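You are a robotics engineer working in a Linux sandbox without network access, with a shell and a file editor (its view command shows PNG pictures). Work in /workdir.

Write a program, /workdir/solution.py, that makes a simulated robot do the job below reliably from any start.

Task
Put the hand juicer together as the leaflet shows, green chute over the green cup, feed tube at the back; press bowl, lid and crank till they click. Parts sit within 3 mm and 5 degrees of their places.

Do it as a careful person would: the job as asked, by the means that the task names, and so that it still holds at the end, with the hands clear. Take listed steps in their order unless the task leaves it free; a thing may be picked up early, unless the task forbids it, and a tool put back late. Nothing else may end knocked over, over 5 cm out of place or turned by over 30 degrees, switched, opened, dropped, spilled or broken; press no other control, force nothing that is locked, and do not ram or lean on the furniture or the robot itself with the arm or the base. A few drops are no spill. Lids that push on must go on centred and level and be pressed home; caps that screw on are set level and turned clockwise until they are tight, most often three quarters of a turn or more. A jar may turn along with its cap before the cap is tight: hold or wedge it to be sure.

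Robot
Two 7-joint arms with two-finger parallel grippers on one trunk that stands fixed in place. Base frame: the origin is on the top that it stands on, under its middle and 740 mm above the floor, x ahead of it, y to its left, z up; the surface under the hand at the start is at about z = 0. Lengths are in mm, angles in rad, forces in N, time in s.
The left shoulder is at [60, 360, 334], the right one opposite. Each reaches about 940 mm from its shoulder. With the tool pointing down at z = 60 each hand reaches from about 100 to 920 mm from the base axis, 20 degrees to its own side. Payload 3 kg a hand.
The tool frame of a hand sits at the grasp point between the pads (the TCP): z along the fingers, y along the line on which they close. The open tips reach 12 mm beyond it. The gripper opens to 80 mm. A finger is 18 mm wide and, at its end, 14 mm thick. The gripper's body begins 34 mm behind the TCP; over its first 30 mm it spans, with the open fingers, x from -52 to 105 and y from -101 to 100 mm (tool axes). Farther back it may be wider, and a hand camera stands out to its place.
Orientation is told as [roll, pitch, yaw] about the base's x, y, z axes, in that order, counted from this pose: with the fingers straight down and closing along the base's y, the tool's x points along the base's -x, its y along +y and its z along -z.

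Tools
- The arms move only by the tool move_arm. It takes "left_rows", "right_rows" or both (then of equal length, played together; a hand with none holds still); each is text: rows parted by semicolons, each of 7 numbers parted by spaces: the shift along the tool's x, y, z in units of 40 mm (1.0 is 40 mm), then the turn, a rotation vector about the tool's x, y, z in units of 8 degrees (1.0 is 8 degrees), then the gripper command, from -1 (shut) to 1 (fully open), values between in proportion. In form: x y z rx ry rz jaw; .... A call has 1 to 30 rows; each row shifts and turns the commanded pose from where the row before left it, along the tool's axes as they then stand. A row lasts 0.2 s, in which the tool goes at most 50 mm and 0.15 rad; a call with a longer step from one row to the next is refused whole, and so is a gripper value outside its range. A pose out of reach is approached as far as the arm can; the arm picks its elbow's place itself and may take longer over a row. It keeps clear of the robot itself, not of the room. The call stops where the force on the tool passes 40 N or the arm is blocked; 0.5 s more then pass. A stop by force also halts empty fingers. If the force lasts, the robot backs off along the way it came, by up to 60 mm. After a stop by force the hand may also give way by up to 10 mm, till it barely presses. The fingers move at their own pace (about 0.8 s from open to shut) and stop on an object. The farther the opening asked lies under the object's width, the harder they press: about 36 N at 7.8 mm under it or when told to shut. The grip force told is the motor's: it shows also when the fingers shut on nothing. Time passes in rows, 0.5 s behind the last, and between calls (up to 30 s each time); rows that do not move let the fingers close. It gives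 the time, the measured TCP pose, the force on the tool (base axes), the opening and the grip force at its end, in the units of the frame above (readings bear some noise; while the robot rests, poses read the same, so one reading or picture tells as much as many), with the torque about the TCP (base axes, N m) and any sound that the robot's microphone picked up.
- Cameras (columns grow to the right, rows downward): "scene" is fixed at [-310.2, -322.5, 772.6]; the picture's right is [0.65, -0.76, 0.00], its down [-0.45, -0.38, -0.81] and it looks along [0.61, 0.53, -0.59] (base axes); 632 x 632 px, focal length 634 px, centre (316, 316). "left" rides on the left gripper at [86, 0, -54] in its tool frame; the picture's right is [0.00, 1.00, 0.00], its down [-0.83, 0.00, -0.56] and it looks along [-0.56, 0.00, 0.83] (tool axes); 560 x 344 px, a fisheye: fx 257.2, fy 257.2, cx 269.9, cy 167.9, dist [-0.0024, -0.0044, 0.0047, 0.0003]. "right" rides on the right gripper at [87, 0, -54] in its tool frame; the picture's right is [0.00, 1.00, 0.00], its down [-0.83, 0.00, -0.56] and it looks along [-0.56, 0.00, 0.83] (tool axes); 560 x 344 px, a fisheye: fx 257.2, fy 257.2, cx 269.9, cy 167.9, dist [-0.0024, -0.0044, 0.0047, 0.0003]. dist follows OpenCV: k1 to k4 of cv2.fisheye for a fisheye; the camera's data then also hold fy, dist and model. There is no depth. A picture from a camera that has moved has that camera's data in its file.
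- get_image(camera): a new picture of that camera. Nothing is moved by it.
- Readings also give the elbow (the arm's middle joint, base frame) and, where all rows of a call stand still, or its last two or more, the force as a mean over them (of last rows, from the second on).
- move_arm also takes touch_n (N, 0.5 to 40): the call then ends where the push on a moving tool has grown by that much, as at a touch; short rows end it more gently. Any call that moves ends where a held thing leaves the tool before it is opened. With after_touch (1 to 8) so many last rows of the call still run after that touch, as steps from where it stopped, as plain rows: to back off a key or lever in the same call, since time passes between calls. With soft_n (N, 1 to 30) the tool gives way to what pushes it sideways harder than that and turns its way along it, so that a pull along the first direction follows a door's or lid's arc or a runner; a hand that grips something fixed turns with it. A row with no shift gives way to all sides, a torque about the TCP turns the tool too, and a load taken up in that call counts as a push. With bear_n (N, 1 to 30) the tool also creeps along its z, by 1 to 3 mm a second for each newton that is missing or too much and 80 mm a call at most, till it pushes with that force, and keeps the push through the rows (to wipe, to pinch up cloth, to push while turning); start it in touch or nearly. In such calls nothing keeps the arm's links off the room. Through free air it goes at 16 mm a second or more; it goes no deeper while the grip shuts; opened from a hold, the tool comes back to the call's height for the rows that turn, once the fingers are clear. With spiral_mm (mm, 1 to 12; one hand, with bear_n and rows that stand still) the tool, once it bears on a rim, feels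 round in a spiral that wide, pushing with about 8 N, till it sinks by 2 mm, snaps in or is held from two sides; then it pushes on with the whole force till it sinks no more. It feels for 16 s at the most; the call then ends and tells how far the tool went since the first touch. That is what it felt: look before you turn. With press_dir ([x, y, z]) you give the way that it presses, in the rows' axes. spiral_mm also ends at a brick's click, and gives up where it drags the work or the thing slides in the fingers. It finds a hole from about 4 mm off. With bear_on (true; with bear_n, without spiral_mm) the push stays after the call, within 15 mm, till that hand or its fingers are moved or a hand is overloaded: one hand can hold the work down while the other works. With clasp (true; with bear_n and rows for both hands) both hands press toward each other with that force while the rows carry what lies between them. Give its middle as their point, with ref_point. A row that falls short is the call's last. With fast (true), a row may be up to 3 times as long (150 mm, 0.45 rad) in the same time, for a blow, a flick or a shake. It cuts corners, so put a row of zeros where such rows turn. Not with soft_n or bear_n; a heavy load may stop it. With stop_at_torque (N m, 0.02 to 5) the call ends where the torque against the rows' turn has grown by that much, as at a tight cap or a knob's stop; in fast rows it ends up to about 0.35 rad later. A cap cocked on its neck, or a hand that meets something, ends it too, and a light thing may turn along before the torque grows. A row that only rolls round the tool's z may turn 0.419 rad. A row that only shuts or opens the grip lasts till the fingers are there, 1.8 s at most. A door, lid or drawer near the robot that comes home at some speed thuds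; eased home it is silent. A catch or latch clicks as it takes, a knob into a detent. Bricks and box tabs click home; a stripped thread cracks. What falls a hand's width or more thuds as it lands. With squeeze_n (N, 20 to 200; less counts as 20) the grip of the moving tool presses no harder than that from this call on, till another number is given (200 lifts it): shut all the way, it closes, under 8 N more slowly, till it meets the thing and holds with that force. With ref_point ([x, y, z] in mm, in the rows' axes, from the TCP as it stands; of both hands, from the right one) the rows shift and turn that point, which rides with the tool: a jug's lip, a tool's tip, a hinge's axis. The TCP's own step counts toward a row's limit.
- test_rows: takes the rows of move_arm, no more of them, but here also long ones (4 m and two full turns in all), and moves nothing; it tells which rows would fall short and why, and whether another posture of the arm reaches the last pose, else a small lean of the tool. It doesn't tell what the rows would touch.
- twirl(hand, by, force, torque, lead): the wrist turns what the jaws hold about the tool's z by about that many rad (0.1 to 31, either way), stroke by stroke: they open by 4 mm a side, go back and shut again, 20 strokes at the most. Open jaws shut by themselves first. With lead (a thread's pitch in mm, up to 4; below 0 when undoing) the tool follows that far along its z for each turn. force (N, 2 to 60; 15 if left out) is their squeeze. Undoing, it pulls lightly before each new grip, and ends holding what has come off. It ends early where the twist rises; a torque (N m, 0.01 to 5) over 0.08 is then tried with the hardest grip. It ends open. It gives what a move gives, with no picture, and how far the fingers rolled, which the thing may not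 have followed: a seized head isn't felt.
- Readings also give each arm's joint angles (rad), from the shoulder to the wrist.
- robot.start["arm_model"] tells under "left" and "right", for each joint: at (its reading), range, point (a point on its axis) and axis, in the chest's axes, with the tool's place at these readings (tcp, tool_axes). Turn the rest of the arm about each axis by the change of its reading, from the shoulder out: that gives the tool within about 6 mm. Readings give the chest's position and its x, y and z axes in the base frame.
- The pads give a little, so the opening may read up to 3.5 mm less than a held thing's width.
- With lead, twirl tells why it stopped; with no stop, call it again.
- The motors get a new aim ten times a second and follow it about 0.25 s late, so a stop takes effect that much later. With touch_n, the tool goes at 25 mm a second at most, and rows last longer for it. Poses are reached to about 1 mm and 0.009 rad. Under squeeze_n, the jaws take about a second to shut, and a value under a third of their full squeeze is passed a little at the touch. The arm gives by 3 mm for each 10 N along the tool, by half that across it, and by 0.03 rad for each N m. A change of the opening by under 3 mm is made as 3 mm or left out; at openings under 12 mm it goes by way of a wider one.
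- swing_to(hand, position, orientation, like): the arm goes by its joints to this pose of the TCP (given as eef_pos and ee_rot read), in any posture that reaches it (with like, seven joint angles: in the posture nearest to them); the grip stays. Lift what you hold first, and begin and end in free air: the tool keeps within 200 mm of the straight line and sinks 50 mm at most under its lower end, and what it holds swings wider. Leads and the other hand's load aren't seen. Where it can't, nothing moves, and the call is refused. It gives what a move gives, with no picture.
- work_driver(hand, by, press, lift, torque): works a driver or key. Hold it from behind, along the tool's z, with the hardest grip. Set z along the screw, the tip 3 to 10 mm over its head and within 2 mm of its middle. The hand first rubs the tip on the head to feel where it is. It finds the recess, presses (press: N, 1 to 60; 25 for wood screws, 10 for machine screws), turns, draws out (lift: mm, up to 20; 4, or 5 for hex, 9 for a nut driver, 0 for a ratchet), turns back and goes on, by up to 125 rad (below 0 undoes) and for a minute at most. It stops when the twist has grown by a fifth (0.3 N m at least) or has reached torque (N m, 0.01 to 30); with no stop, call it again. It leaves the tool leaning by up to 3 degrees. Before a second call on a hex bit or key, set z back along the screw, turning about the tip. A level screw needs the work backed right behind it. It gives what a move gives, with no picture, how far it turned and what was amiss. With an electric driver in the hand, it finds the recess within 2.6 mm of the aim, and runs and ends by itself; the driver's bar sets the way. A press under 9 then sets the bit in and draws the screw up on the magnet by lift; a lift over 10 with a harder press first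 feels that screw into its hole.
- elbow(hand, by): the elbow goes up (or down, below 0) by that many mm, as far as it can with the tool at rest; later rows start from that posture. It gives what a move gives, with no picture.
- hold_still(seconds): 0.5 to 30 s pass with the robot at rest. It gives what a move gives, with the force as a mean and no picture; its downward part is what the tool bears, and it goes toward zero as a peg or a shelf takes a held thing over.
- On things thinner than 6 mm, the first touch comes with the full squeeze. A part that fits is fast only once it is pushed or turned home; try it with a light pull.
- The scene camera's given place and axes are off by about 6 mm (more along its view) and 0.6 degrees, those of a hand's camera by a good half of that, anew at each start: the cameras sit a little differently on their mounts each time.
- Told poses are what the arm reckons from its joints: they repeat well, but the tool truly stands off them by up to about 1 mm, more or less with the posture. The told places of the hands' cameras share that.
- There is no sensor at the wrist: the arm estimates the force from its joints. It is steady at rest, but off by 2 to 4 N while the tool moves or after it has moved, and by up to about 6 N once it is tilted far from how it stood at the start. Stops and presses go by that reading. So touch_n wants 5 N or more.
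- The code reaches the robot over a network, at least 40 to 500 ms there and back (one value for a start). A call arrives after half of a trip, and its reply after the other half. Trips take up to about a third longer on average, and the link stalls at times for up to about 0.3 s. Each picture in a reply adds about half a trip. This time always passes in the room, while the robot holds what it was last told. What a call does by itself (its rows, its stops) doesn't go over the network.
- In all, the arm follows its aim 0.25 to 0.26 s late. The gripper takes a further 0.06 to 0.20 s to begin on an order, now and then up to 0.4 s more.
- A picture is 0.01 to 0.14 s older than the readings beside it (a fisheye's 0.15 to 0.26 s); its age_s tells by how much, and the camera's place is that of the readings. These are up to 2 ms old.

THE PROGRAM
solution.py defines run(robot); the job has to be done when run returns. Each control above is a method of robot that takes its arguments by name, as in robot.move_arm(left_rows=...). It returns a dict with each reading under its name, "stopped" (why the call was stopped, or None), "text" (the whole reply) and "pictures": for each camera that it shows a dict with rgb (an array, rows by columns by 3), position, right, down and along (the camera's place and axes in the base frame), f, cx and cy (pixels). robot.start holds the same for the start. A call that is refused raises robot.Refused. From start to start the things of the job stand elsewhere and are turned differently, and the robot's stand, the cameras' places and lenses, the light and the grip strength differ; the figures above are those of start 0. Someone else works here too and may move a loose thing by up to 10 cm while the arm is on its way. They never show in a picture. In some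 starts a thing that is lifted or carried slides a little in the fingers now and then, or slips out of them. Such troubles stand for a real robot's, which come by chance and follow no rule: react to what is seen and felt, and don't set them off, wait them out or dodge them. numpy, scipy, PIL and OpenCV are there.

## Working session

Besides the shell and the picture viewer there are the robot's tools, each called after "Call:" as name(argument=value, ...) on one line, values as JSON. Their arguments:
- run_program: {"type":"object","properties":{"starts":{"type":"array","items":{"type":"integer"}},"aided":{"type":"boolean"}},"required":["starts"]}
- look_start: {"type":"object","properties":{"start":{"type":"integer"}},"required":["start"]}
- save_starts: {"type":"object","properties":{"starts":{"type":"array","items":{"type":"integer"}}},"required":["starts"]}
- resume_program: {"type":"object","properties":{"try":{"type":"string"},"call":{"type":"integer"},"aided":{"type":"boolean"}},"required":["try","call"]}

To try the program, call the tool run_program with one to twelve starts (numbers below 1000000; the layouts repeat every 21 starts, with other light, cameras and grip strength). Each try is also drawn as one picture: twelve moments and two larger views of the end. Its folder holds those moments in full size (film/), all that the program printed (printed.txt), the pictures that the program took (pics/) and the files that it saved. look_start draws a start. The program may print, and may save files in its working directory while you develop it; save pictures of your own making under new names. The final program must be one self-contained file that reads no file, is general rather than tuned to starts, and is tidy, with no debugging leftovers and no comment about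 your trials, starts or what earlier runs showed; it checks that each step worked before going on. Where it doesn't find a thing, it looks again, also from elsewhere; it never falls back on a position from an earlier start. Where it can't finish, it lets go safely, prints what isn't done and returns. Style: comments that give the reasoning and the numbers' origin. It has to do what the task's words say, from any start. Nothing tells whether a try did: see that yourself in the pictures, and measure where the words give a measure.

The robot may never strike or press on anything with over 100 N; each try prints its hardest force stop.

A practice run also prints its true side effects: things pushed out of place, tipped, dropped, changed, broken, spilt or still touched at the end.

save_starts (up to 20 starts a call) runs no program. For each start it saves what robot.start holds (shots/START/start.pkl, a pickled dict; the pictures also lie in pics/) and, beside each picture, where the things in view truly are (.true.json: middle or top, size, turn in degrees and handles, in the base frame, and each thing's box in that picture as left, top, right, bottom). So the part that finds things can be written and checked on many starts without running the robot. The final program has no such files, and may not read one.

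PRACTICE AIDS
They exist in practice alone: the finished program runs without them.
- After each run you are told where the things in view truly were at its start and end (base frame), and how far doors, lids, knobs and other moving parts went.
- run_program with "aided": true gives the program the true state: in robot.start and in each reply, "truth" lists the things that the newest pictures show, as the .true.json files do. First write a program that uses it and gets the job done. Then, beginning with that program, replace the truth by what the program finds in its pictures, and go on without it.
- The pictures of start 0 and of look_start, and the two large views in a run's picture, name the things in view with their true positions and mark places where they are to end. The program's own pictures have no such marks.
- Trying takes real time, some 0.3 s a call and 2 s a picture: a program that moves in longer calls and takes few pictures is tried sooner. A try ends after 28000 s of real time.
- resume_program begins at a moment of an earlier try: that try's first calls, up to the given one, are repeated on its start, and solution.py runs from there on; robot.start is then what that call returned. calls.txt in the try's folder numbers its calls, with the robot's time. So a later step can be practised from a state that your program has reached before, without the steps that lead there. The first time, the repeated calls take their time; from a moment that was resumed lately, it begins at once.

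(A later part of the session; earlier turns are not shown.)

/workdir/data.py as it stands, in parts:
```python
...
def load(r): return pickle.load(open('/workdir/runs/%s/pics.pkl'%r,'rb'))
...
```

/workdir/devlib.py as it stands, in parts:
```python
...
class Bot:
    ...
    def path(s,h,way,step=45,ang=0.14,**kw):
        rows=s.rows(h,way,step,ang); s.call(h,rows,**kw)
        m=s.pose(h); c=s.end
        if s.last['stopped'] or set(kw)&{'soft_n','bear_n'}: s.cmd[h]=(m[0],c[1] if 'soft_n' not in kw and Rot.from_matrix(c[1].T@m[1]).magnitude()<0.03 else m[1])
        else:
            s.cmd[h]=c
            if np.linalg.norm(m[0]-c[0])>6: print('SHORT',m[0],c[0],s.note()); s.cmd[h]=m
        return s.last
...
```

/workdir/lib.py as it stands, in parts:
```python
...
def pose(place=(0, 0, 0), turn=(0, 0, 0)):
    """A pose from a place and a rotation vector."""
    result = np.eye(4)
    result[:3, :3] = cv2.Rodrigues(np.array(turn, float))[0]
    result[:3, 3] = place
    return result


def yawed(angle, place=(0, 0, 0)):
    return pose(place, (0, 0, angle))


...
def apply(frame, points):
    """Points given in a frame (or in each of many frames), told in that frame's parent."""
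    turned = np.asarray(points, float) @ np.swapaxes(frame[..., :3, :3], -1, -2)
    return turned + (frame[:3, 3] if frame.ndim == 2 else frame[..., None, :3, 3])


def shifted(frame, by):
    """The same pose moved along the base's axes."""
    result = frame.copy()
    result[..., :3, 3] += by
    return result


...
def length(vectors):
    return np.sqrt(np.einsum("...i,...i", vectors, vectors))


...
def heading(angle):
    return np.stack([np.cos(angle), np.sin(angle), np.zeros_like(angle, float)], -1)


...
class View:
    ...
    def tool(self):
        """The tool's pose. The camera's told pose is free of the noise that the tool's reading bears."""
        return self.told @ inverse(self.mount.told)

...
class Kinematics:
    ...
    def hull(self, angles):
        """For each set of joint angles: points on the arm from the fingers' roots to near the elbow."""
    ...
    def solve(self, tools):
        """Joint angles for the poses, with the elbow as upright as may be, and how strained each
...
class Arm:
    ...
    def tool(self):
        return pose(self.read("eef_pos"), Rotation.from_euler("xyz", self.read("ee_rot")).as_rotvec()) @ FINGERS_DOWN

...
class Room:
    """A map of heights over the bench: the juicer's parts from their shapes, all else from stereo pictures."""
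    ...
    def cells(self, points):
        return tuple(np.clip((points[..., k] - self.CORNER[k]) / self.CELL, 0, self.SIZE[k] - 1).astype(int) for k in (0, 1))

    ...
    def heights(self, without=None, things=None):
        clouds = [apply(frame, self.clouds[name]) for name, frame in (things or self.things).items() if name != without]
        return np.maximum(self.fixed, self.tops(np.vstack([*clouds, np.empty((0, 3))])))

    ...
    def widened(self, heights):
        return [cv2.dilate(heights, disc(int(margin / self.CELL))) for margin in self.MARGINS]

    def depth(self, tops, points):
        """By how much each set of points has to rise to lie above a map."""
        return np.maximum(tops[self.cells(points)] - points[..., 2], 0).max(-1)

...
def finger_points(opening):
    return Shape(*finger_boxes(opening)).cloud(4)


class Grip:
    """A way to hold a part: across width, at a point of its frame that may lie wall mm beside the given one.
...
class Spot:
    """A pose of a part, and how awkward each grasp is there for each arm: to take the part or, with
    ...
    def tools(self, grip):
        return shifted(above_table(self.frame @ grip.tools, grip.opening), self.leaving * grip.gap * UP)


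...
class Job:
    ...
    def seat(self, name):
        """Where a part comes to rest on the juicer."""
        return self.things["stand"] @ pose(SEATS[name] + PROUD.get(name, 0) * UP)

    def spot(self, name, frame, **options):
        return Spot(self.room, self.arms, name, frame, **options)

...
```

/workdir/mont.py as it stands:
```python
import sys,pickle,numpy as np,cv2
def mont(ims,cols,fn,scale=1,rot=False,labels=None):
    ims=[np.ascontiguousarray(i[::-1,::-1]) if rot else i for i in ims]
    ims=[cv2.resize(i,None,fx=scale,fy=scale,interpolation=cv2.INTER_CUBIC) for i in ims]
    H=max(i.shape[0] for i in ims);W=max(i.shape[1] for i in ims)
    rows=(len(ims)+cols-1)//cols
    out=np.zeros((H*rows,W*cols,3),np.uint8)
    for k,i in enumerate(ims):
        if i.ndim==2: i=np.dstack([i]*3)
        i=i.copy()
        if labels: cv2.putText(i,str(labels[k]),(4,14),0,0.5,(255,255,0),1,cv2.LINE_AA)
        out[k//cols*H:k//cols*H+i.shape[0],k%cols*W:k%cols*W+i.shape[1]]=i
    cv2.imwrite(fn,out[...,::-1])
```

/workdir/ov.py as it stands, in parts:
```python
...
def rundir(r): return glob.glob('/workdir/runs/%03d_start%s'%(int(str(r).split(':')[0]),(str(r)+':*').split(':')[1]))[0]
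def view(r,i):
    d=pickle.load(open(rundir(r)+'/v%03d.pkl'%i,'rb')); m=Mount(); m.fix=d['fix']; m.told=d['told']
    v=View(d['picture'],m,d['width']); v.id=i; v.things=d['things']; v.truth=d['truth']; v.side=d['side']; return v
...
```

View /workdir/tmp/o.png

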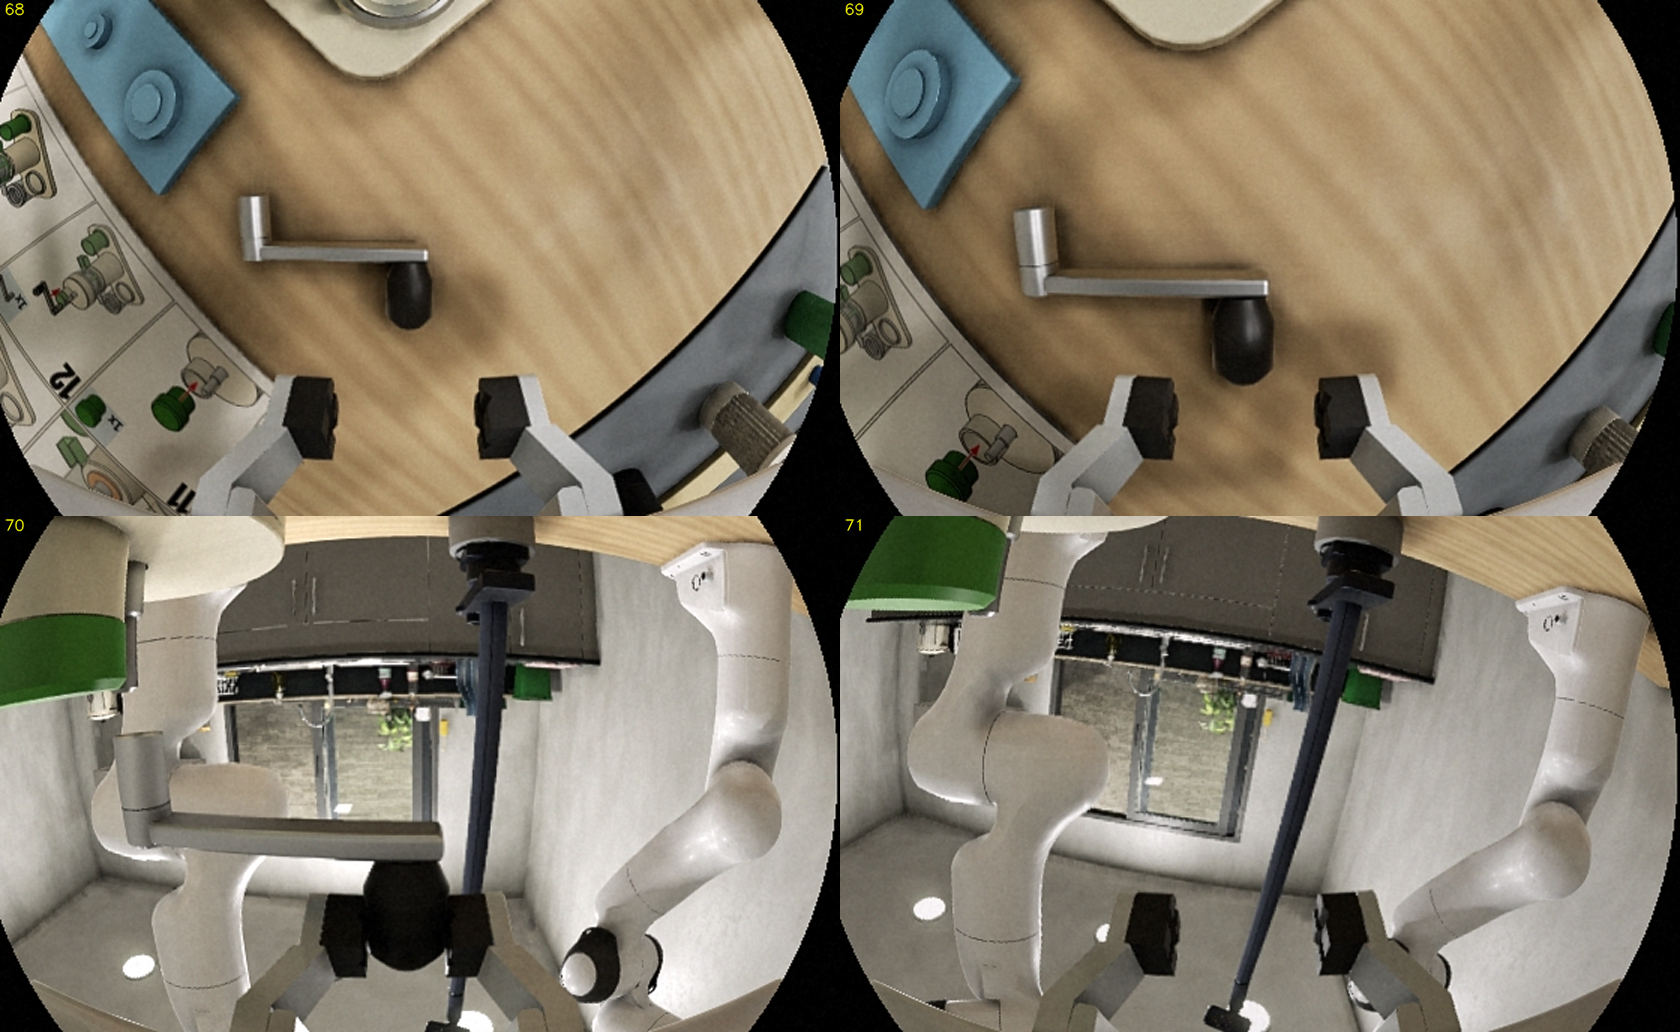

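```bash
cd /workdir && cat tmp/pl4.py | head -30; ls shots | tr '\n' ' '; cat > tmp/st.py <<'E'
import sys,os; sys.path.insert(0,'/workdir')
os.chdir('/workdir/tmp')
from devjob import *
def state(r,tag):
    import ov
    job,n,truth=pickle.load(open(ov.rundir(r)+'/state_%s.pkl'%tag,'rb')); job.room.places=Room([]).places
    return job,truth
def showmap(job,fn='/workdir/tmp/o.png',k=1.3):
    h=job.room.heights(); im=cv2.applyColorMap(np.uint8(np.clip(h*1.0+ (h>0)*40,0,255)),cv2.COLORMAP_JET); im[h==0]=(60,60,60); im[(h==0)&job.room.bare]=(130,130,130)
    im=cv2.resize(im[::-1,::-1],None,fx=k,fy=k,interpolation=cv2.INTER_NEAREST); cv2.imwrite(fn,im)
E
cat > tmp/c2.py <<'E'
from st import *
job,truth=state('19:6','clear_cup'); showmap(job)
for n in ('clear cup','sieve'):
    A=job.spot(n,job.things[n]); B=job.spot(n,job.seat(n),leaving=True)
    print(n,job.things[n][:3,3].round(),job.seat(n)[:3,3].round(),[(q[0].side,np.isfinite(A.costs[q]).sum(1),np.isfinite(B.costs[q]).sum(1)) for q in A.costs])
import ov
last=None
for i in range(0,26):
    v=ov.view('19:9',i); t=v.truth.get('stand'); 
    if t and (t['centre'],t['yaw'])!=last: print(i,v.side,v.tool[:3,3].round(),t['centre'],t['yaw']); last=(t['centre'],t['yaw'])
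E
cd tmp && python3 c2.py; cat ../runs/019_start6/log.txt | head -30 | cut -c1-200
```

```text
import sys; sys.path.insert(0,'/workdir'); sys.path.insert(0,'/workdir/tmp')
from data import *
from st1 import col
st=pickle.load(open('shots/0/start.pkl','rb')); arms=[Arm(None,h,st) for h in HANDS]
for r in [x for x in surveys() if x.split('start')[1] in sys.argv[1].split(',')]:
    V,T=survey(r); room=Room([a.kinematics.shoulder*(1,1,0) for a in arms]); k=r.split('start')[1]
    room.things=pickle.load(open('tmp/room_%s.pkl'%k,'rb'))[0]
    room.learn(V); pickle.dump((room.things,room.fixed,room.bare),open('tmp/room_%s.pkl'%k,'wb'))
    h=room.heights(); c=col(h,0,200); c[h==0]=(90,90,90); c[room.bare&(h==0)]=(150,120,70)
    for p in room.open_places('crank',3): x,y=room.cells(p); cv2.circle(c,(int(y),int(x)),26,(255,255,255))
    cv2.imwrite('tmp/m_%s.png'%k,c[60:480,100:700][::-1,::-1,::-1])
0 1 10 11 12 13 14 15 16 17 18 19 2 20 21 22 3 4 5 6 7 8 9 clear cup [354. 205.  -0.] [206. 429.  12.] [('left', array([24, 20, 17, 20, 11, 14,  0,  3,  0]), array([0, 0, 0, 0, 0, 0, 0, 0, 0])), ('right', array([24, 24, 22, 24, 17, 15,  0,  1,  0]), array([0, 0, 0, 0, 0, 0, 0, 0, 0]))]
sieve [ 90. 144.   0.] [205. 429.  54.] [('left', array([0, 2, 1, 1, 0, 0, 0, 0, 0]), array([0, 0, 0, 0, 0, 0, 0, 0, 0])), ('right', array([0, 4, 2, 4, 3, 2, 0, 0, 0]), array([0, 0, 0, 0, 0, 0, 0, 0, 0]))]
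0 left [345. 642. 320.] [319.0, 65.0, 58.0] -89.0
16 right [424. -10. 114.] [263.0, 74.0, 58.0] -84.0
    fit calibrate [''] score 0.94 shown 1.00 step 1.2 -2.8 1.0 / 0.0 -0.0 -0.1
    fit calibrate [''] score 0.92 shown 1.00 step 2.2 0.9 -4.7 / -0.0 0.1 0.2
  found stand 287 401 0 err 0.1 -0.7 0.3 y-0.5
  found clear cup 354 205 -0 err -0.8 -0.5 -0.3
  found green cup 389 102 -0 err -1.1 -1.7 -0.3
  found sieve 90 144 0 err -1.6 -0.4 0.1
  found ring 492 412 18 err -0.9 -1.5 0.3
  found bowl 493 653 -2 err 0.1 -0.7 -1.8 y0.8
  found cage 185 604 -1 err 0.8 -1.0 -0.7
  found strainer 284 550 -0 err 0.1 -1.1 -0.6
  found auger 201 224 0 err -1.7 -0.9 -0.5
  found washer 489 337 20 err -1.0 -1.2 2.1
  found lid 350 690 -1 err 1.1 -0.4 -0.9 y0.3
  found pusher 521 89 1 err -0.7 -0.5 1.5
  found crank 488 268 12 err 0.4 0.6 4.5 y0.7
  !! there is no way to take the sieve
  !! there is no way to take the clear cup
== clear cup call 53 t68 real 138
  no plan
  !! there is no way to take the clear cup
  no plan
  !! there is no way to take the clear cup
  no plan
  !! there is no way to take the clear cup
  no plan
  !! there is no way to take the clear cup
  no plan
  !! there is no way to take the clear cup
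  no plan
  !! there is no way to take the clear cup
```

View /workdir/tmp/o.png

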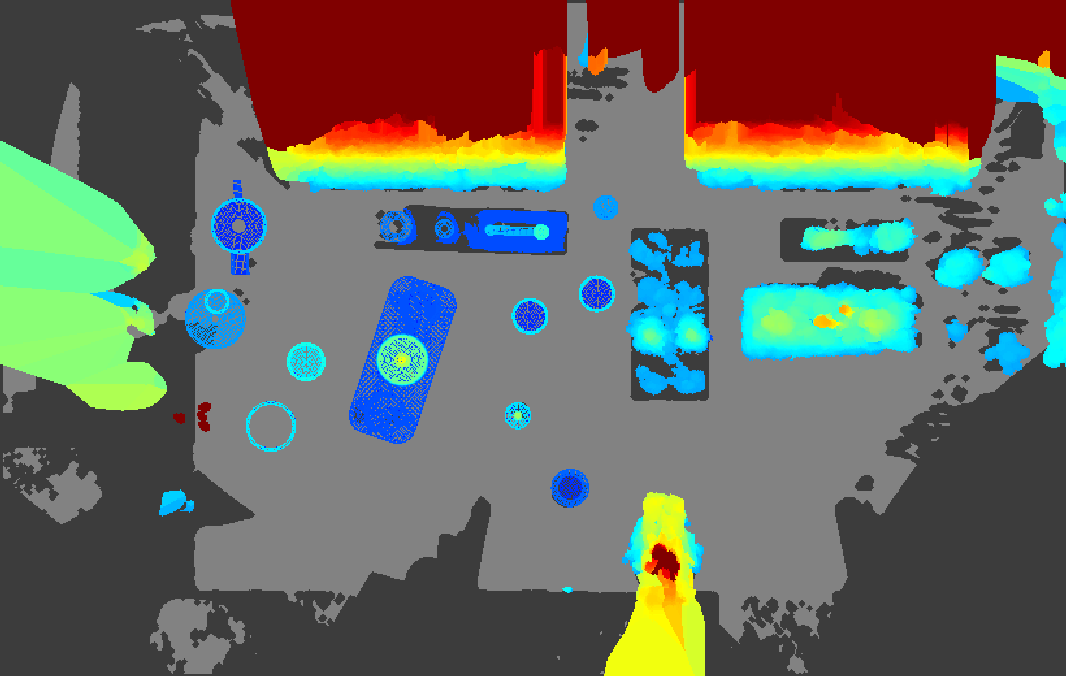

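```bash
cd /workdir && cat > tmp/c3.py <<'E'
from st import *
job,truth=state('19:6','clear_cup'); room=job.room
n='clear cup'; B=job.spot(n,job.seat(n),leaving=True); g=GRIPS[n][0]; T=B.tools(g)
for arm in job.arms:
  print(arm.side)
  for fam in range(T.shape[0]):
    row=[]
    ang,s=arm.kinematics.solve(T[fam]); s2=arm.kinematics.solve(shifted(T[fam],90*UP))[1]
    body=arm.kinematics.hull(ang); fing=apply(T[fam],finger_points(g.opening))
    for j in range(T.shape[1]):
        if not np.isfinite(s[j]+s2[j]): row.append('   .  '); continue
        f=(B.maps[0][room.cells(fing[j])]-fing[j][:,2]).max(); b=(B.maps[1][room.cells(body[j])]+3-body[j][:,2]).max()
        P=np.vstack([fing[j],body[j]]); girth=np.interp(P[:,2],(130,150,220,260),(98,72,72,100))
        gap=length(P[:,:2]-room.feet[0][:2])-girth; k=gap.argmin()
        row.append('%s%s%4d'%('f' if f>0 else ' ','b' if b>0 else ' ',gap.min()))
    print(fam,''.join(row))
E
cd tmp && python3 c3.py; python3 - <<'E'
import json,glob
for s in range(21):
    T={}
    for f in glob.glob('/workdir/shots/%d/pics/*.true.json'%s):
        d=json.load(open(f)); d=d if isinstance(d,list) else d.get('things',d)
        for t in d: T[t['name']]=t
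    print(s,'stand',T['juicer stand']['centre'][:2],T['juicer stand']['yaw'],'crank',T.get('crank',{}).get('centre'),T.get('crank',{}).get('yaw'),'leaflet',T.get('leaflet',{}).get('centre'))
E
```

```text
left
0    .     .     .     .     .     .     .     .     .     .     .     .     .     .     .     .     .     .     .     .     .     .     .     .  
1    .     .     .     .     .     .     .     .     .     .     .     .     .     .     .     .     .     .     .     .     .     .     .     .  
2    .     .     .     .     .     .     .     .     .     .     .     .     .     .     .     .     .     .     .     .     .     .     .     .  
3    .     .     .     .     .     .     .     .     .     .     .     .     .     .     .     .     .     .     .     .     .     .     .     .  
4    .     .     .     .     .     .     .     .     .     .     .     .     .     .     .     .     .     .     .     .     .     .     .     .  
5  b  33 b  45fb  47fb  43fb  31   .     .     .     .     .     .     .     .     .     .     .     .     .     .     .     .     .     .     .  
6    .     .     .     .     .     .     .     .     .     .     .     .   b  33 b  45fb  53fb  43fb  31   .     .     .     .     .     .     .  
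7  b  33fb  45fb  53fb  44fb  32fb  21fb  11   .     .     .     .     .     .     .     .     .     .     .     .     .     .     .   b  13 b  23
8    .     .     .     .     .     .     .     .     .  fb -11 b  14 b  23 b  33fb  45fb  53fb  44fb  32fb  22fb  10   .     .     .     .     .  
right
0    -98   -98   -98f  -98fb -98fb -98fb -98f  -98   -98   -98 b -98 b -98 b -98   -98   -98f  -98fb -98fb -98fb -98f  -98   .     .     -98   -98
1    .     .     .     .     .     .     .     .     .     .     .     .     -98   -99   -90f  -78fb -75fb -82fb -93fb -77   -47   -74 b -67   -62
2    -98   -99   -90   -78fb -75fb -83fb -93fb -82   -74 b -69 b -67 b -63   .     .     .     .     .     .     .     .     .     .     .     .  
3    .     .     .     .     .     .     .     .     .     .     .     .     -95   -96   -96f  -98f  -65fb -62fb -61fb -45fb -40 b -43 b -40 b -22
4    -95   -96   -96f  -98f  -65fb -63fb -61fb -64fb -64 b -59 b -40 b -23   .     .     .     .     .     .     .     .     .     .     .     .  
5    .     .     .     .     .     .     .     .     .     .     .     .     .     -94   -95f  -89f  -59fb -79fb -61fb -45fb -36 b -18 b   4 b  22
6    .     -94   -95f  -89f  -59fb -77fb -61fb -48fb -46 b -18 b   5 b  22   .     .     .     .     .     .     .     .     .     .     .     .  
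7    .     .     .     .     .     .     .     .     .     .     .     .     .     -93   -95f  -96fb -69   .     .  fb -45   .  fb -11 b  13   .  
8    .   b -93 b -95fb -96fb -69   .     .  fb -45fb -32fb -11 b  14   .     .     .     .     .     .     .     .     .     .     .     .     .  
0 stand [348.0, 175.0] -90.0 crank [431.0, 99.0, 14.0] -70.0 leaflet [642.0, 175.0, 133.0]
1 stand [273.0, 116.0] 5.0 crank [181.0, 2.0, 9.0] -2.0 leaflet [643.0, 64.0, 133.0]
2 stand [348.0, 75.0] -90.0 crank [237.0, 82.0, 9.0] 89.0 leaflet [648.0, -32.0, 133.0]
3 stand [324.0, 86.0] -81.0 crank [103.0, -88.0, 9.0] -125.0 leaflet [649.0, 108.0, 133.0]
4 stand [340.0, 56.0] -97.0 crank [200.0, -86.0, 9.0] -161.0 leaflet [642.0, -550.0, 133.0]
5 stand [351.0, 78.0] -89.0 crank [470.0, -18.0, 39.0] -97.0 leaflet [647.0, 57.0, 133.0]
6 stand [287.0, 402.0] -18.0 crank [486.0, 227.0, 39.0] -92.0 leaflet None
7 stand [358.0, 97.0] -91.0 crank [239.0, 122.0, 9.0] 88.0 leaflet [641.0, 63.0, 133.0]
8 stand [363.0, 117.0] -95.0 crank [478.0, -71.0, 39.0] -90.0 leaflet [643.0, 53.0, 133.0]
9 stand [319.0, 65.0] -89.0 crank [465.0, 12.0, 18.0] -3.0 leaflet [642.0, -550.0, 133.0]
10 stand [331.0, 315.0] -100.0 crank [464.0, 141.0, 39.0] -88.0 leaflet [639.0, 265.0, 133.0]
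11 stand [355.0, 69.0] -89.0 crank [229.0, 95.0, 9.0] 102.0 leaflet [651.0, 137.0, 133.0]
12 stand [369.0, 132.0] -90.0 crank [471.0, -156.0, 16.0] -8.0 leaflet None
13 stand [236.0, 132.0] 6.0 crank [524.0, -2.0, 17.0] 96.0 leaflet [647.0, 101.0, 133.0]
14 stand [349.0, 104.0] -90.0 crank [456.0, -194.0, 9.0] 148.0 leaflet [632.0, 73.0, 133.0]
15 stand [347.0, 74.0] -92.0 crank [473.0, -64.0, 39.0] -89.0 leaflet [637.0, 81.0, 133.0]
16 stand [282.0, 30.0] 8.0 crank [470.0, -136.0, 39.0] -93.0 leaflet [642.0, -550.0, 133.0]
17 stand [347.0, 112.0] -95.0 crank [376.0, -189.0, 9.0] 34.0 leaflet [642.0, 79.0, 133.0]
18 stand [336.0, 68.0] -89.0 crank [478.0, -43.0, 25.0] -13.0 leaflet [642.0, -550.0, 133.0]
19 stand [358.0, 202.0] -90.0 crank [157.0, -106.0, 9.0] 144.0 leaflet [641.0, 107.0, 133.0]
20 stand [298.0, 135.0] -6.0 crank [164.0, 4.0, 9.0] -171.0 leaflet None
```

```bash
cd /workdir && cat > tmp/c4.py <<'E'
from st import *
job,truth=state('19:6','clear_cup'); room=job.room; S=job.things['stand']
away=np.arctan2(*(S[:3,3]-room.feet[0])[1::-1])
tops=room.widened(room.heights('stand'))[1]
for turn in (-0.4,-0.2,0,0.4):
  for d in (-0.8,0,0.8):
    st=shifted(S@yawed(turn),40*heading(away+d)); out=[]
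    th=job.things|{'stand':st}
    for n in ('clear cup','green cup','sieve'):
        B=job.spot(n,st@pose(SEATS[n]),leaving=True,things=th); out.append('/'.join('%.1f'%c.min() for c in B.costs.values())); th[n]=B.frame
    print(turn,d,'depth %.0f'%room.depth(tops,apply(st,room.clouds['stand'])),out)
E
cat > tmp/c5.py <<'E'
from st import *
st=pickle.load(open('../shots/0/start.pkl','rb')); arms=[Arm(None,h,st) for h in HANDS]
g=GRIPS['crank'][0]
print(' '.join('%4.1f'%p for p in ALL_ROUND[6:-6]))
for k in (0,1,2,3,4,9,12,13,14,17):
    room=Room([a.kinematics.shoulder*(1,1,0) for a in arms]); room.things,room.fixed,room.bare=pickle.load(open('room_%s.pkl'%k,'rb'))
    S=room.things['stand']
    for n in SEATS: room.things[n]=S@pose(SEATS[n])
    B=Spot(room,arms,'crank',room.things['crank'],True)
    for a in arms:
        for y in (0,1):
            print(' '.join('%4.1f'%c if c<99 else '   .' for c in B.costs[a,g][6:-6,y]),k,a.side,y)
    print('hub',[ '%.1f'%B.costs[a,GRIPS['crank'][1]].min() for a in arms])
E
cd tmp; python3 c4.py & python3 c5.py > c5.txt; wait; cat c5.txt
```

```text
-0.4 -0.8 depth 0 ['inf/inf', '0.6/0.0', 'inf/3.7']
-0.4 0 depth 62 ['inf/inf', '0.6/0.0', '2.8/4.1']
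-0.4 0.8 depth 61 ['inf/inf', '0.7/0.2', '3.1/inf']
-0.2 -0.8 depth 0 ['inf/inf', '0.5/0.0', 'inf/inf']
-0.2 0 depth 0 ['inf/inf', '0.5/0.2', '2.9/inf']
-0.2 0.8 depth 0 ['inf/inf', '0.6/0.3', '3.8/inf']
0 -0.8 depth 0 ['inf/inf', '0.5/0.0', 'inf/inf']
0 0 depth 0 ['inf/inf', '0.5/0.4', 'inf/inf']
0 0.8 depth 0 ['inf/inf', '0.6/0.6', 'inf/inf']
0.4 -0.8 depth 0 ['inf/inf', '0.5/0.5', 'inf/1.7']
0.4 0 depth 0 ['inf/inf', '0.5/1.1', 'inf/1.6']
0.4 0.8 depth 0 ['inf/inf', '0.5/inf', 'inf/inf']
-1.5 -1.3 -1.2 -1.1 -0.9 -0.8 -0.6 -0.4 -0.3 -0.1  0.0  0.1  0.3  0.5  0.6  0.8  0.9  1.0  1.2  1.4  1.5
   .    .    .    .    .    .    .    .    .    .    .  0.4  0.3  0.5  0.7  1.0  1.4  1.8  2.2  2.8    . 0 left 0
   .  2.8  2.2  1.8  1.4  1.0  0.7  0.5  0.3  0.4    .    .    .    .    .    .    .    .    .    .    . 0 left 1
   .    .    .    .  5.1    .  1.2  0.6  0.3  0.1  0.0  0.1  0.3  0.5  0.7  1.1  1.4  1.8  2.2  2.8    . 0 right 0
   .  2.8  2.2  1.8  1.4  1.1  0.7  0.5  0.3  0.1  0.0  0.1  0.3  0.5  0.8  1.2  1.6  2.0  2.5  3.0  3.6 0 right 1
hub ['1.6', '0.9']
   .  6.6  6.6    .    .    .    .    .  4.3  2.9    .    .    .    .    .    .    .    .    .    .    . 1 left 0
   .    .    .    .    .    .    .    .    .    .    .    .  0.4  0.5  0.8  1.0  1.4  1.8  2.2  2.7  3.2 1 left 1
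   .  3.3  2.8  2.2  1.7  1.3  0.9  0.5  0.3  0.1  0.0  0.1  0.3  0.5  0.7  1.0  1.4  1.8  2.9    .    . 1 right 0
   .    .  4.5  3.7  3.2  2.8  2.6  2.4  2.4  2.7  3.2  3.9  4.0  4.2  4.4  4.3  4.2  4.4  5.5    .    . 1 right 1
hub ['1.8', '1.2']
   .    .  7.0  5.4  4.2  2.7  1.3  0.7  0.4  0.2  0.0  0.1  0.3  0.5  0.7  1.0  1.4  1.8  2.3  3.0  3.6 2 left 0
   .  3.0  2.3  1.8  1.4  1.0  0.7  0.5  0.3  0.1  0.0  0.2  0.4  0.6  1.0  1.3  1.8  2.2  2.7  3.4  4.0 2 left 1
   .  8.0  6.9  5.4  4.2  2.7  1.3  0.7  0.4  0.2  0.0  0.1  0.3  0.5  0.7  1.0  1.4  1.8  2.3  3.0  3.6 2 right 0
   .  3.0  2.3  1.8  1.4  1.0  0.7  0.5  0.3  0.1  0.0  0.2  0.4  0.6  1.0  1.4  1.8  2.2  2.7  3.4  4.0 2 right 1
hub ['1.0', '0.9']
   .    .    .  5.4  4.3  3.0  1.7  0.8  0.4  0.2  0.0  0.1  0.3  0.5  0.8  1.1  1.4  1.8  2.2  2.7  3.3 3 left 0
   .  2.7  2.2  1.8  1.4  1.1  0.8  0.5  0.3  0.1  0.0  0.2  0.4  0.6  0.9  1.3  1.7  2.1  2.7  3.8  4.6 3 left 1
   . 10.2  6.7  5.5  4.0  2.6  1.2  0.7  0.4  0.2  0.0  0.1  0.3  0.5  0.7  1.0  1.4  1.8  2.2  2.7  3.3 3 right 0
   .  2.7  2.2  1.8  1.4  1.0  0.7  0.5  0.3  0.1  0.0  0.2  0.4  0.7  1.0  1.4  1.9  2.4  3.0  4.1  5.0 3 right 1
hub ['1.6', '1.2']
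   .    .  6.8  5.5  4.1  2.7  1.2  0.7  0.4  0.2  0.0  0.1  0.3  0.5  0.7  1.0  1.4  1.8  2.2  2.9  3.5 4 left 0
   .  2.8  2.2  1.8  1.4  1.0  0.7  0.5  0.3  0.1  0.0  0.2  0.4  0.6  1.0  1.4  1.8  2.3  3.1    .    . 4 left 1
   .    .  6.7  5.4  4.3  2.9  1.7  0.9  0.5  0.2  0.1  0.1  0.3  0.5  0.8  1.1  1.4  1.8  2.2  2.9  3.5 4 right 0
   .  2.8  2.2  1.8  1.4  1.1  0.8  0.5  0.3  0.1  0.1  0.2  0.5  0.8  1.1  1.4  1.8  2.3  3.0    .    . 4 right 1
hub ['1.0', '0.9']
   .    .    .  5.6  4.3  2.8  1.4  0.7  0.4  0.2  0.0  0.1  0.3  0.5  0.8  1.1  1.4  1.8  2.2  2.7  3.3 9 left 0
   .  2.7  2.2  1.8  1.4  1.1  0.8  0.5  0.3  0.1  0.0  0.2  0.4  0.6  1.0  1.3  1.7  2.4    .    .    . 9 left 1
   .    .    .  5.6  4.2  2.9  1.6  1.0  0.6  0.2  0.1  0.1  0.3  0.5  0.7  1.0  1.4  1.8  2.2  2.7  3.3 9 right 0
   .  2.7  2.2  1.8  1.4  1.0  0.7  0.5  0.3  0.1  0.1  0.2  0.6  1.0  1.3  1.7  2.0  2.6    .    .    . 9 right 1
hub ['1.1', '0.8']
   .  8.2  6.9  5.6  4.1    .    .    .  0.9  0.3  0.1  0.1  0.3  0.5  0.7  1.0  1.4  1.8  2.3    .    . 12 left 0
   .    .  2.3  1.8  1.4  1.0  0.7  0.5  0.3  0.1  0.1  0.3  0.9    .    .    .    .  2.9  3.4  3.9  4.4 12 left 1
   .  8.0    .    .    .    .  1.1  0.6  0.3  0.1  0.0  0.1  0.3  0.5  0.7  1.0  1.4  1.8  2.3    .    . 12 right 0
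   .    .  2.3  1.8  1.4  1.0  0.7  0.5  0.3  0.1  0.0  0.1  0.3  0.6  0.9  1.2  1.6  2.1  2.6  3.1  3.7 12 right 1
hub ['1.5', '1.3']
   .  4.0  3.6  3.1  2.8  2.6  2.6  2.6    .    .    .    .    .    .    .    .    .    .    .    .    . 13 left 0
   .    .    .    .    .    .    .    .    .    .    .    .    .  0.8  0.8  1.1  1.4  1.8  2.2  2.7  3.2 13 left 1
   .  3.4  2.8  2.3  1.8  1.3  0.9  0.5  0.3  0.1  0.0  0.1  0.3  0.5  0.7  1.1    .    .    .    .    . 13 right 0
   .    .    .    .    .  2.9  2.5  2.3  2.2  2.4  3.0  3.7  3.9  4.2  4.2  4.3  4.6  5.6    .    .    . 13 right 1
hub ['1.9', '0.9']
   .  7.7  6.6  5.4  4.1  2.8  1.5  0.9  0.5  0.2  0.0  0.1  0.3  0.5  0.7  1.0  1.4  1.8  2.3  2.9  3.6 14 left 0
   .  2.9  2.3  1.8  1.4  1.0  0.7  0.5  0.3  0.1  0.0  0.2  0.5  0.9  1.3  1.7  2.0  2.4  2.9  3.5  4.1 14 left 1
   .    .    .    .  4.3  2.9  1.2  0.6  0.3  0.1  0.0  0.1  0.3  0.5  0.7  1.0  1.4  1.8  2.3  2.9  3.7 14 right 0
   .  2.9  2.3  1.8  1.4  1.0  0.7  0.5  0.3  0.1  0.0  0.1  0.3  0.6  0.9  1.3  1.7  2.1  2.6  3.2  3.8 14 right 1
hub ['1.5', '1.3']
   .  8.6  7.1  5.7  4.1    .    .    .    .  0.4  0.1  0.1  0.3  0.5  0.7  1.0  1.4  1.8  2.3    .    . 17 left 0
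   .  3.1  2.3  1.8  1.4  1.0  0.7  0.5  0.3  0.1  0.1  0.4    .    .    .    .    .    .    .  4.3  4.7 17 left 1
   .    .    .    .  4.5  3.2  1.5  0.7  0.3  0.1  0.0  0.1  0.3  0.5  0.8  1.1  1.4  1.8  2.3    .    . 17 right 0
   .  3.1  2.3  1.8  1.4  1.1  0.8  0.5  0.3  0.1  0.0  0.1  0.3  0.6  0.9  1.2  1.6  2.1  2.5  3.2  3.8 17 right 1
hub ['1.3', '0.9']
```

```bash
cd /workdir && cat > tmp/c3.py <<'E'
from st import *
job,truth=state('19:6','clear_cup'); room=job.room; S=job.things['stand']
away=np.arctan2(*(S[:3,3]-room.feet[0])[1::-1])
def table(st,g,arms,fams):
 th=job.things|{'stand':st}
 n='clear cup'; B=job.spot(n,st@pose(SEATS[n]),leaving=True,things=th,grips=[g]); T=B.tools(g); print(B.frame[:3,3].round(),length((B.frame[:3,3]-room.feet[0])[:2]).round(),[c.min().round(1) for c in B.costs.values()])
 for arm in arms:
  for fam in fams:
    row=[]
    ang,s=arm.kinematics.solve(T[fam]); s2=arm.kinematics.solve(shifted(T[fam],90*UP))[1]
    body=arm.kinematics.hull(ang); fing=apply(T[fam],finger_points(g.opening))
    for j in range(T.shape[1]):
        if not np.isfinite(s[j]+s2[j]): row.append('   .  '); continue
        f=(B.maps[0][room.cells(fing[j])]-fing[j][:,2]).max(); b=(B.maps[1][room.cells(body[j])]+3-body[j][:,2]).max()
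        P=np.vstack([fing[j],body[j]]); girth=np.interp(P[:,2],(130,150,220,260),(98,72,72,100))
        gap=length(P[:,:2]-room.feet[0][:2])-girth; k=gap.argmin()
        row.append(' %s%3d'%('f ' if f>0 else 'b%-1d'%min(b/4,9) if b>0 else '  ',gap.min()))
    print(arm.side[0],fam,''.join(row))
for turn,d in ((-0.2,0),(0.4,0)):
    table(shifted(S@yawed(turn),40*heading(away+d)),GRIPS['clear cup'][0],job.arms,(0,1,2,3,4))
g=Grip(53.8,(0,0,48),reach=3.7)
for turn in (-0.2,0,0.2,0.4):
  for d in (-0.8,0,0.8):
    table(shifted(S@yawed(turn),40*heading(away+d)),g,job.arms,())
table(S,g,job.arms,range(7))
E
cd tmp && python3 c3.py
```

```text
[252. 452.  12.] 212.0 [np.float64(inf), np.float64(inf)]
l 0    .     .     .     .     .     .     .     .     .     .     .     .     .     .     .     .     .     .     .     .     .     .     .     .  
l 1    .     .     .     .     .     .     .     .     .     .     .     .     .     .     .     .     .     .     .     .     .     .     .     .  
l 2    .     .     .     .     .     .     .     .     .     .     .     .     .     .     .     .     .     .     .     .     .     .     .     .  
l 3    .   b3 39 f  43 f  43 f  41   .     .     .     .     .     .     .     .     .     .     .     .     .     .     .     .     .     .     .  
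l 4    .     .     .     .     .     .     .     .     .     .     .   b9 46   .   b9 39 f  43 f  43 f  41   .     .     .     .     .     .     .  
r 0    .     .     .     .     .     .     .     .     .     .     .     .     .     .     .     .     .     .     .     .     .     .     .     .  
r 1    .     .     .     .     .     .     .     .     .     .     .     .     .     .     .     -95 f -91 f -79 f -66 f -55   -28   .     .     .  
r 2    .     .     .     -95 f -91 f -79 f -66 f -55   -46 b2-39   .     .     .     .     .     .     .     .     .     .     .     .     .     .  
r 3    .     .     .     .     .     .     .     .     .     .     .     .     .     .     -89 f -80 f -60 f -45 f -39 f -41 f  -1   .   b9 -7   .  
r 4    .     .     -89 f -80 f -60 f -45 f -39 f -44 f -38 b8-34 b9-12   .     .     .     .     .     .     .     .     .     .     .     .     .  
[241. 402.  12.] 185.0 [np.float64(inf), np.float64(inf)]
l 0    .     .     .     .     .     .     .     .     .     .     .     .     .     .     .     .     .     .     .     .     .     .     .     .  
l 1    .     .     .     .     .     .     .     .     .     .     .     .     .     .     .     .     .     .     .     .     .     .     .     .  
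l 2    .     .     .     .     .     .     .     .     .     .     .     .     .     .     .     .     .     .     .     .     .     .     .     .  
l 3    .     .     .     .     .     .     .     .     .     .     .     .     .     .     .     .     .     .     .     .     .     .     .     .  
l 4    .     .     .     .     .     .     .     .     .     .     .     .     .     .     .     .     .     .     .     .     .     .     .     .  
r 0    -64   -64   -64 f -64 f -64 f -64 f -64 f -64   -64   -64 b3-64 b4-64 b4-64   -64   -64 f -64 f -64 f -64 f -53 f -97   -70   -64   -64   -64
r 1    .     .     .     .     .     .     .     .     .     -97   -94   -86   -67   -54   -52   -57 f -59 f -48 f -18 f -46   -26   -32 b1-28   .  
r 2    -67   -54   -52   -57 f -59 f -49 f -42 f -36   -34 b2-32 b9-29   .     .     .     .     .     .     .     .     .     .     -97   -94   -86
r 3    .     .     .     .     .     .     .     .     .     .     -91   -99   -96   -78   -39   -41 f -32 f -18 f -13 f -14 f  -1 b2  4 b9 18   .  
r 4    -96   -78   -39   -43 f -32 f -31 f -31 f -31 f -12 b9  4 b9 17   .     .     .     .     .     .     .     .     .     .     .     -91   -99
[245. 421.  12.] 195.0 [np.float64(inf), np.float64(inf)]
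[252. 452.  12.] 212.0 [np.float64(3.7), np.float64(inf)]
[235. 478.  12.] 211.0 [np.float64(3.6), np.float64(inf)]
[238. 405.  12.] 184.0 [np.float64(inf), np.float64(inf)]
[245. 436.  12.] 200.0 [np.float64(inf), np.float64(inf)]
[228. 462.  12.] 196.0 [np.float64(inf), np.float64(inf)]
[234. 389.  12.] 176.0 [np.float64(inf), np.float64(inf)]
[241. 419.  12.] 190.0 [np.float64(inf), np.float64(inf)]
[224. 445.  12.] 185.0 [np.float64(inf), np.float64(inf)]
[234. 372.  12.] 174.0 [np.float64(inf), np.float64(inf)]
[241. 402.  12.] 185.0 [np.float64(inf), np.float64(inf)]
[224. 428.  12.] 177.0 [np.float64(inf), np.float64(inf)]
[206. 429.  12.] 161.0 [np.float64(inf), np.float64(inf)]
l 0    .     .     .     .     .     .     .     .     .     .     .     .     .     .     .     .     .     .     .     .     .     .     .     .  
l 1    .     .     .     .     .     .     .     .     .     .     .     .     .     .     .     .     .     .     .     .     .     .     .     .  
l 2    .     .     .     .     .     .     .     .     .     .     .     .     .     .     .     .     .     .     .     .     .     .     .     .  
l 3    .     .     .     .     .     .     .     .     .     .     .     .     .     .     .     .     .     .     .     .     .     .     .     .  
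l 4    .     .     .     .     .     .     .     .     .     .     .     .     .     .     .     .     .     .     .     .     .     .     .     .  
l 5  b9 32 b6 44 f  47 f  43 f  31   .     .     .     .     .     .     .     .     .     .     .     .     .     .     .     .     .     .     .  
l 6    .     .     .     .     .     .     .     .     .     .     .     .   b9 32 b9 44 f  48 f  43 f  31   .     .     .     .     .     .     .  
r 0    -98   -98   -98 f -98 f -98 f -98 f -98   -98   -98   -98 b1-98 b1-98 b1-98   -98   -98 f -98 f -98 f -98 f -98   -98   .     .     -98   -98
r 1    .     .     .     .     .     .     .     .     .     .     .     .     -98   -98   -97 f -86 f -84 f -90 f -93 f -79   -51   -78   -70   -66
r 2    -98   -98   -97 f -86 f -84 f -90 f -93 f -85   -78 b0-74 b7-70 b8-67   .     .     .     .     .     .     .     .     .     .     .     .  
r 3    .     .     .     .     .     .     .     .     .     .     .     .     -95   -97   -96 f -99 f -65 f -54 f -62 f -45 b4-39 b0-51 b7-42 b5-25
r 4    -95   -97   -96 f -99 f -65 f -53 f -62 f -70 b4-71 b6-61 b9-42 b9-25   .     .     .     .     .     .     .     .     .     .     .     .  
r 5    .     .     .     .     .     .     .     .     .     .     .     .     -96   -96   -96   -93 f -58 f -79 f -61 f -45 f -35 b6-18 b9  4 b9 22
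r 6    -96   -96   -96   -93 f -58 f -76 f -61 f -59 f -47 b9-19 b9  5 b9 22   .     .     .     .     .     .     .     .     .     .     .     .  
```

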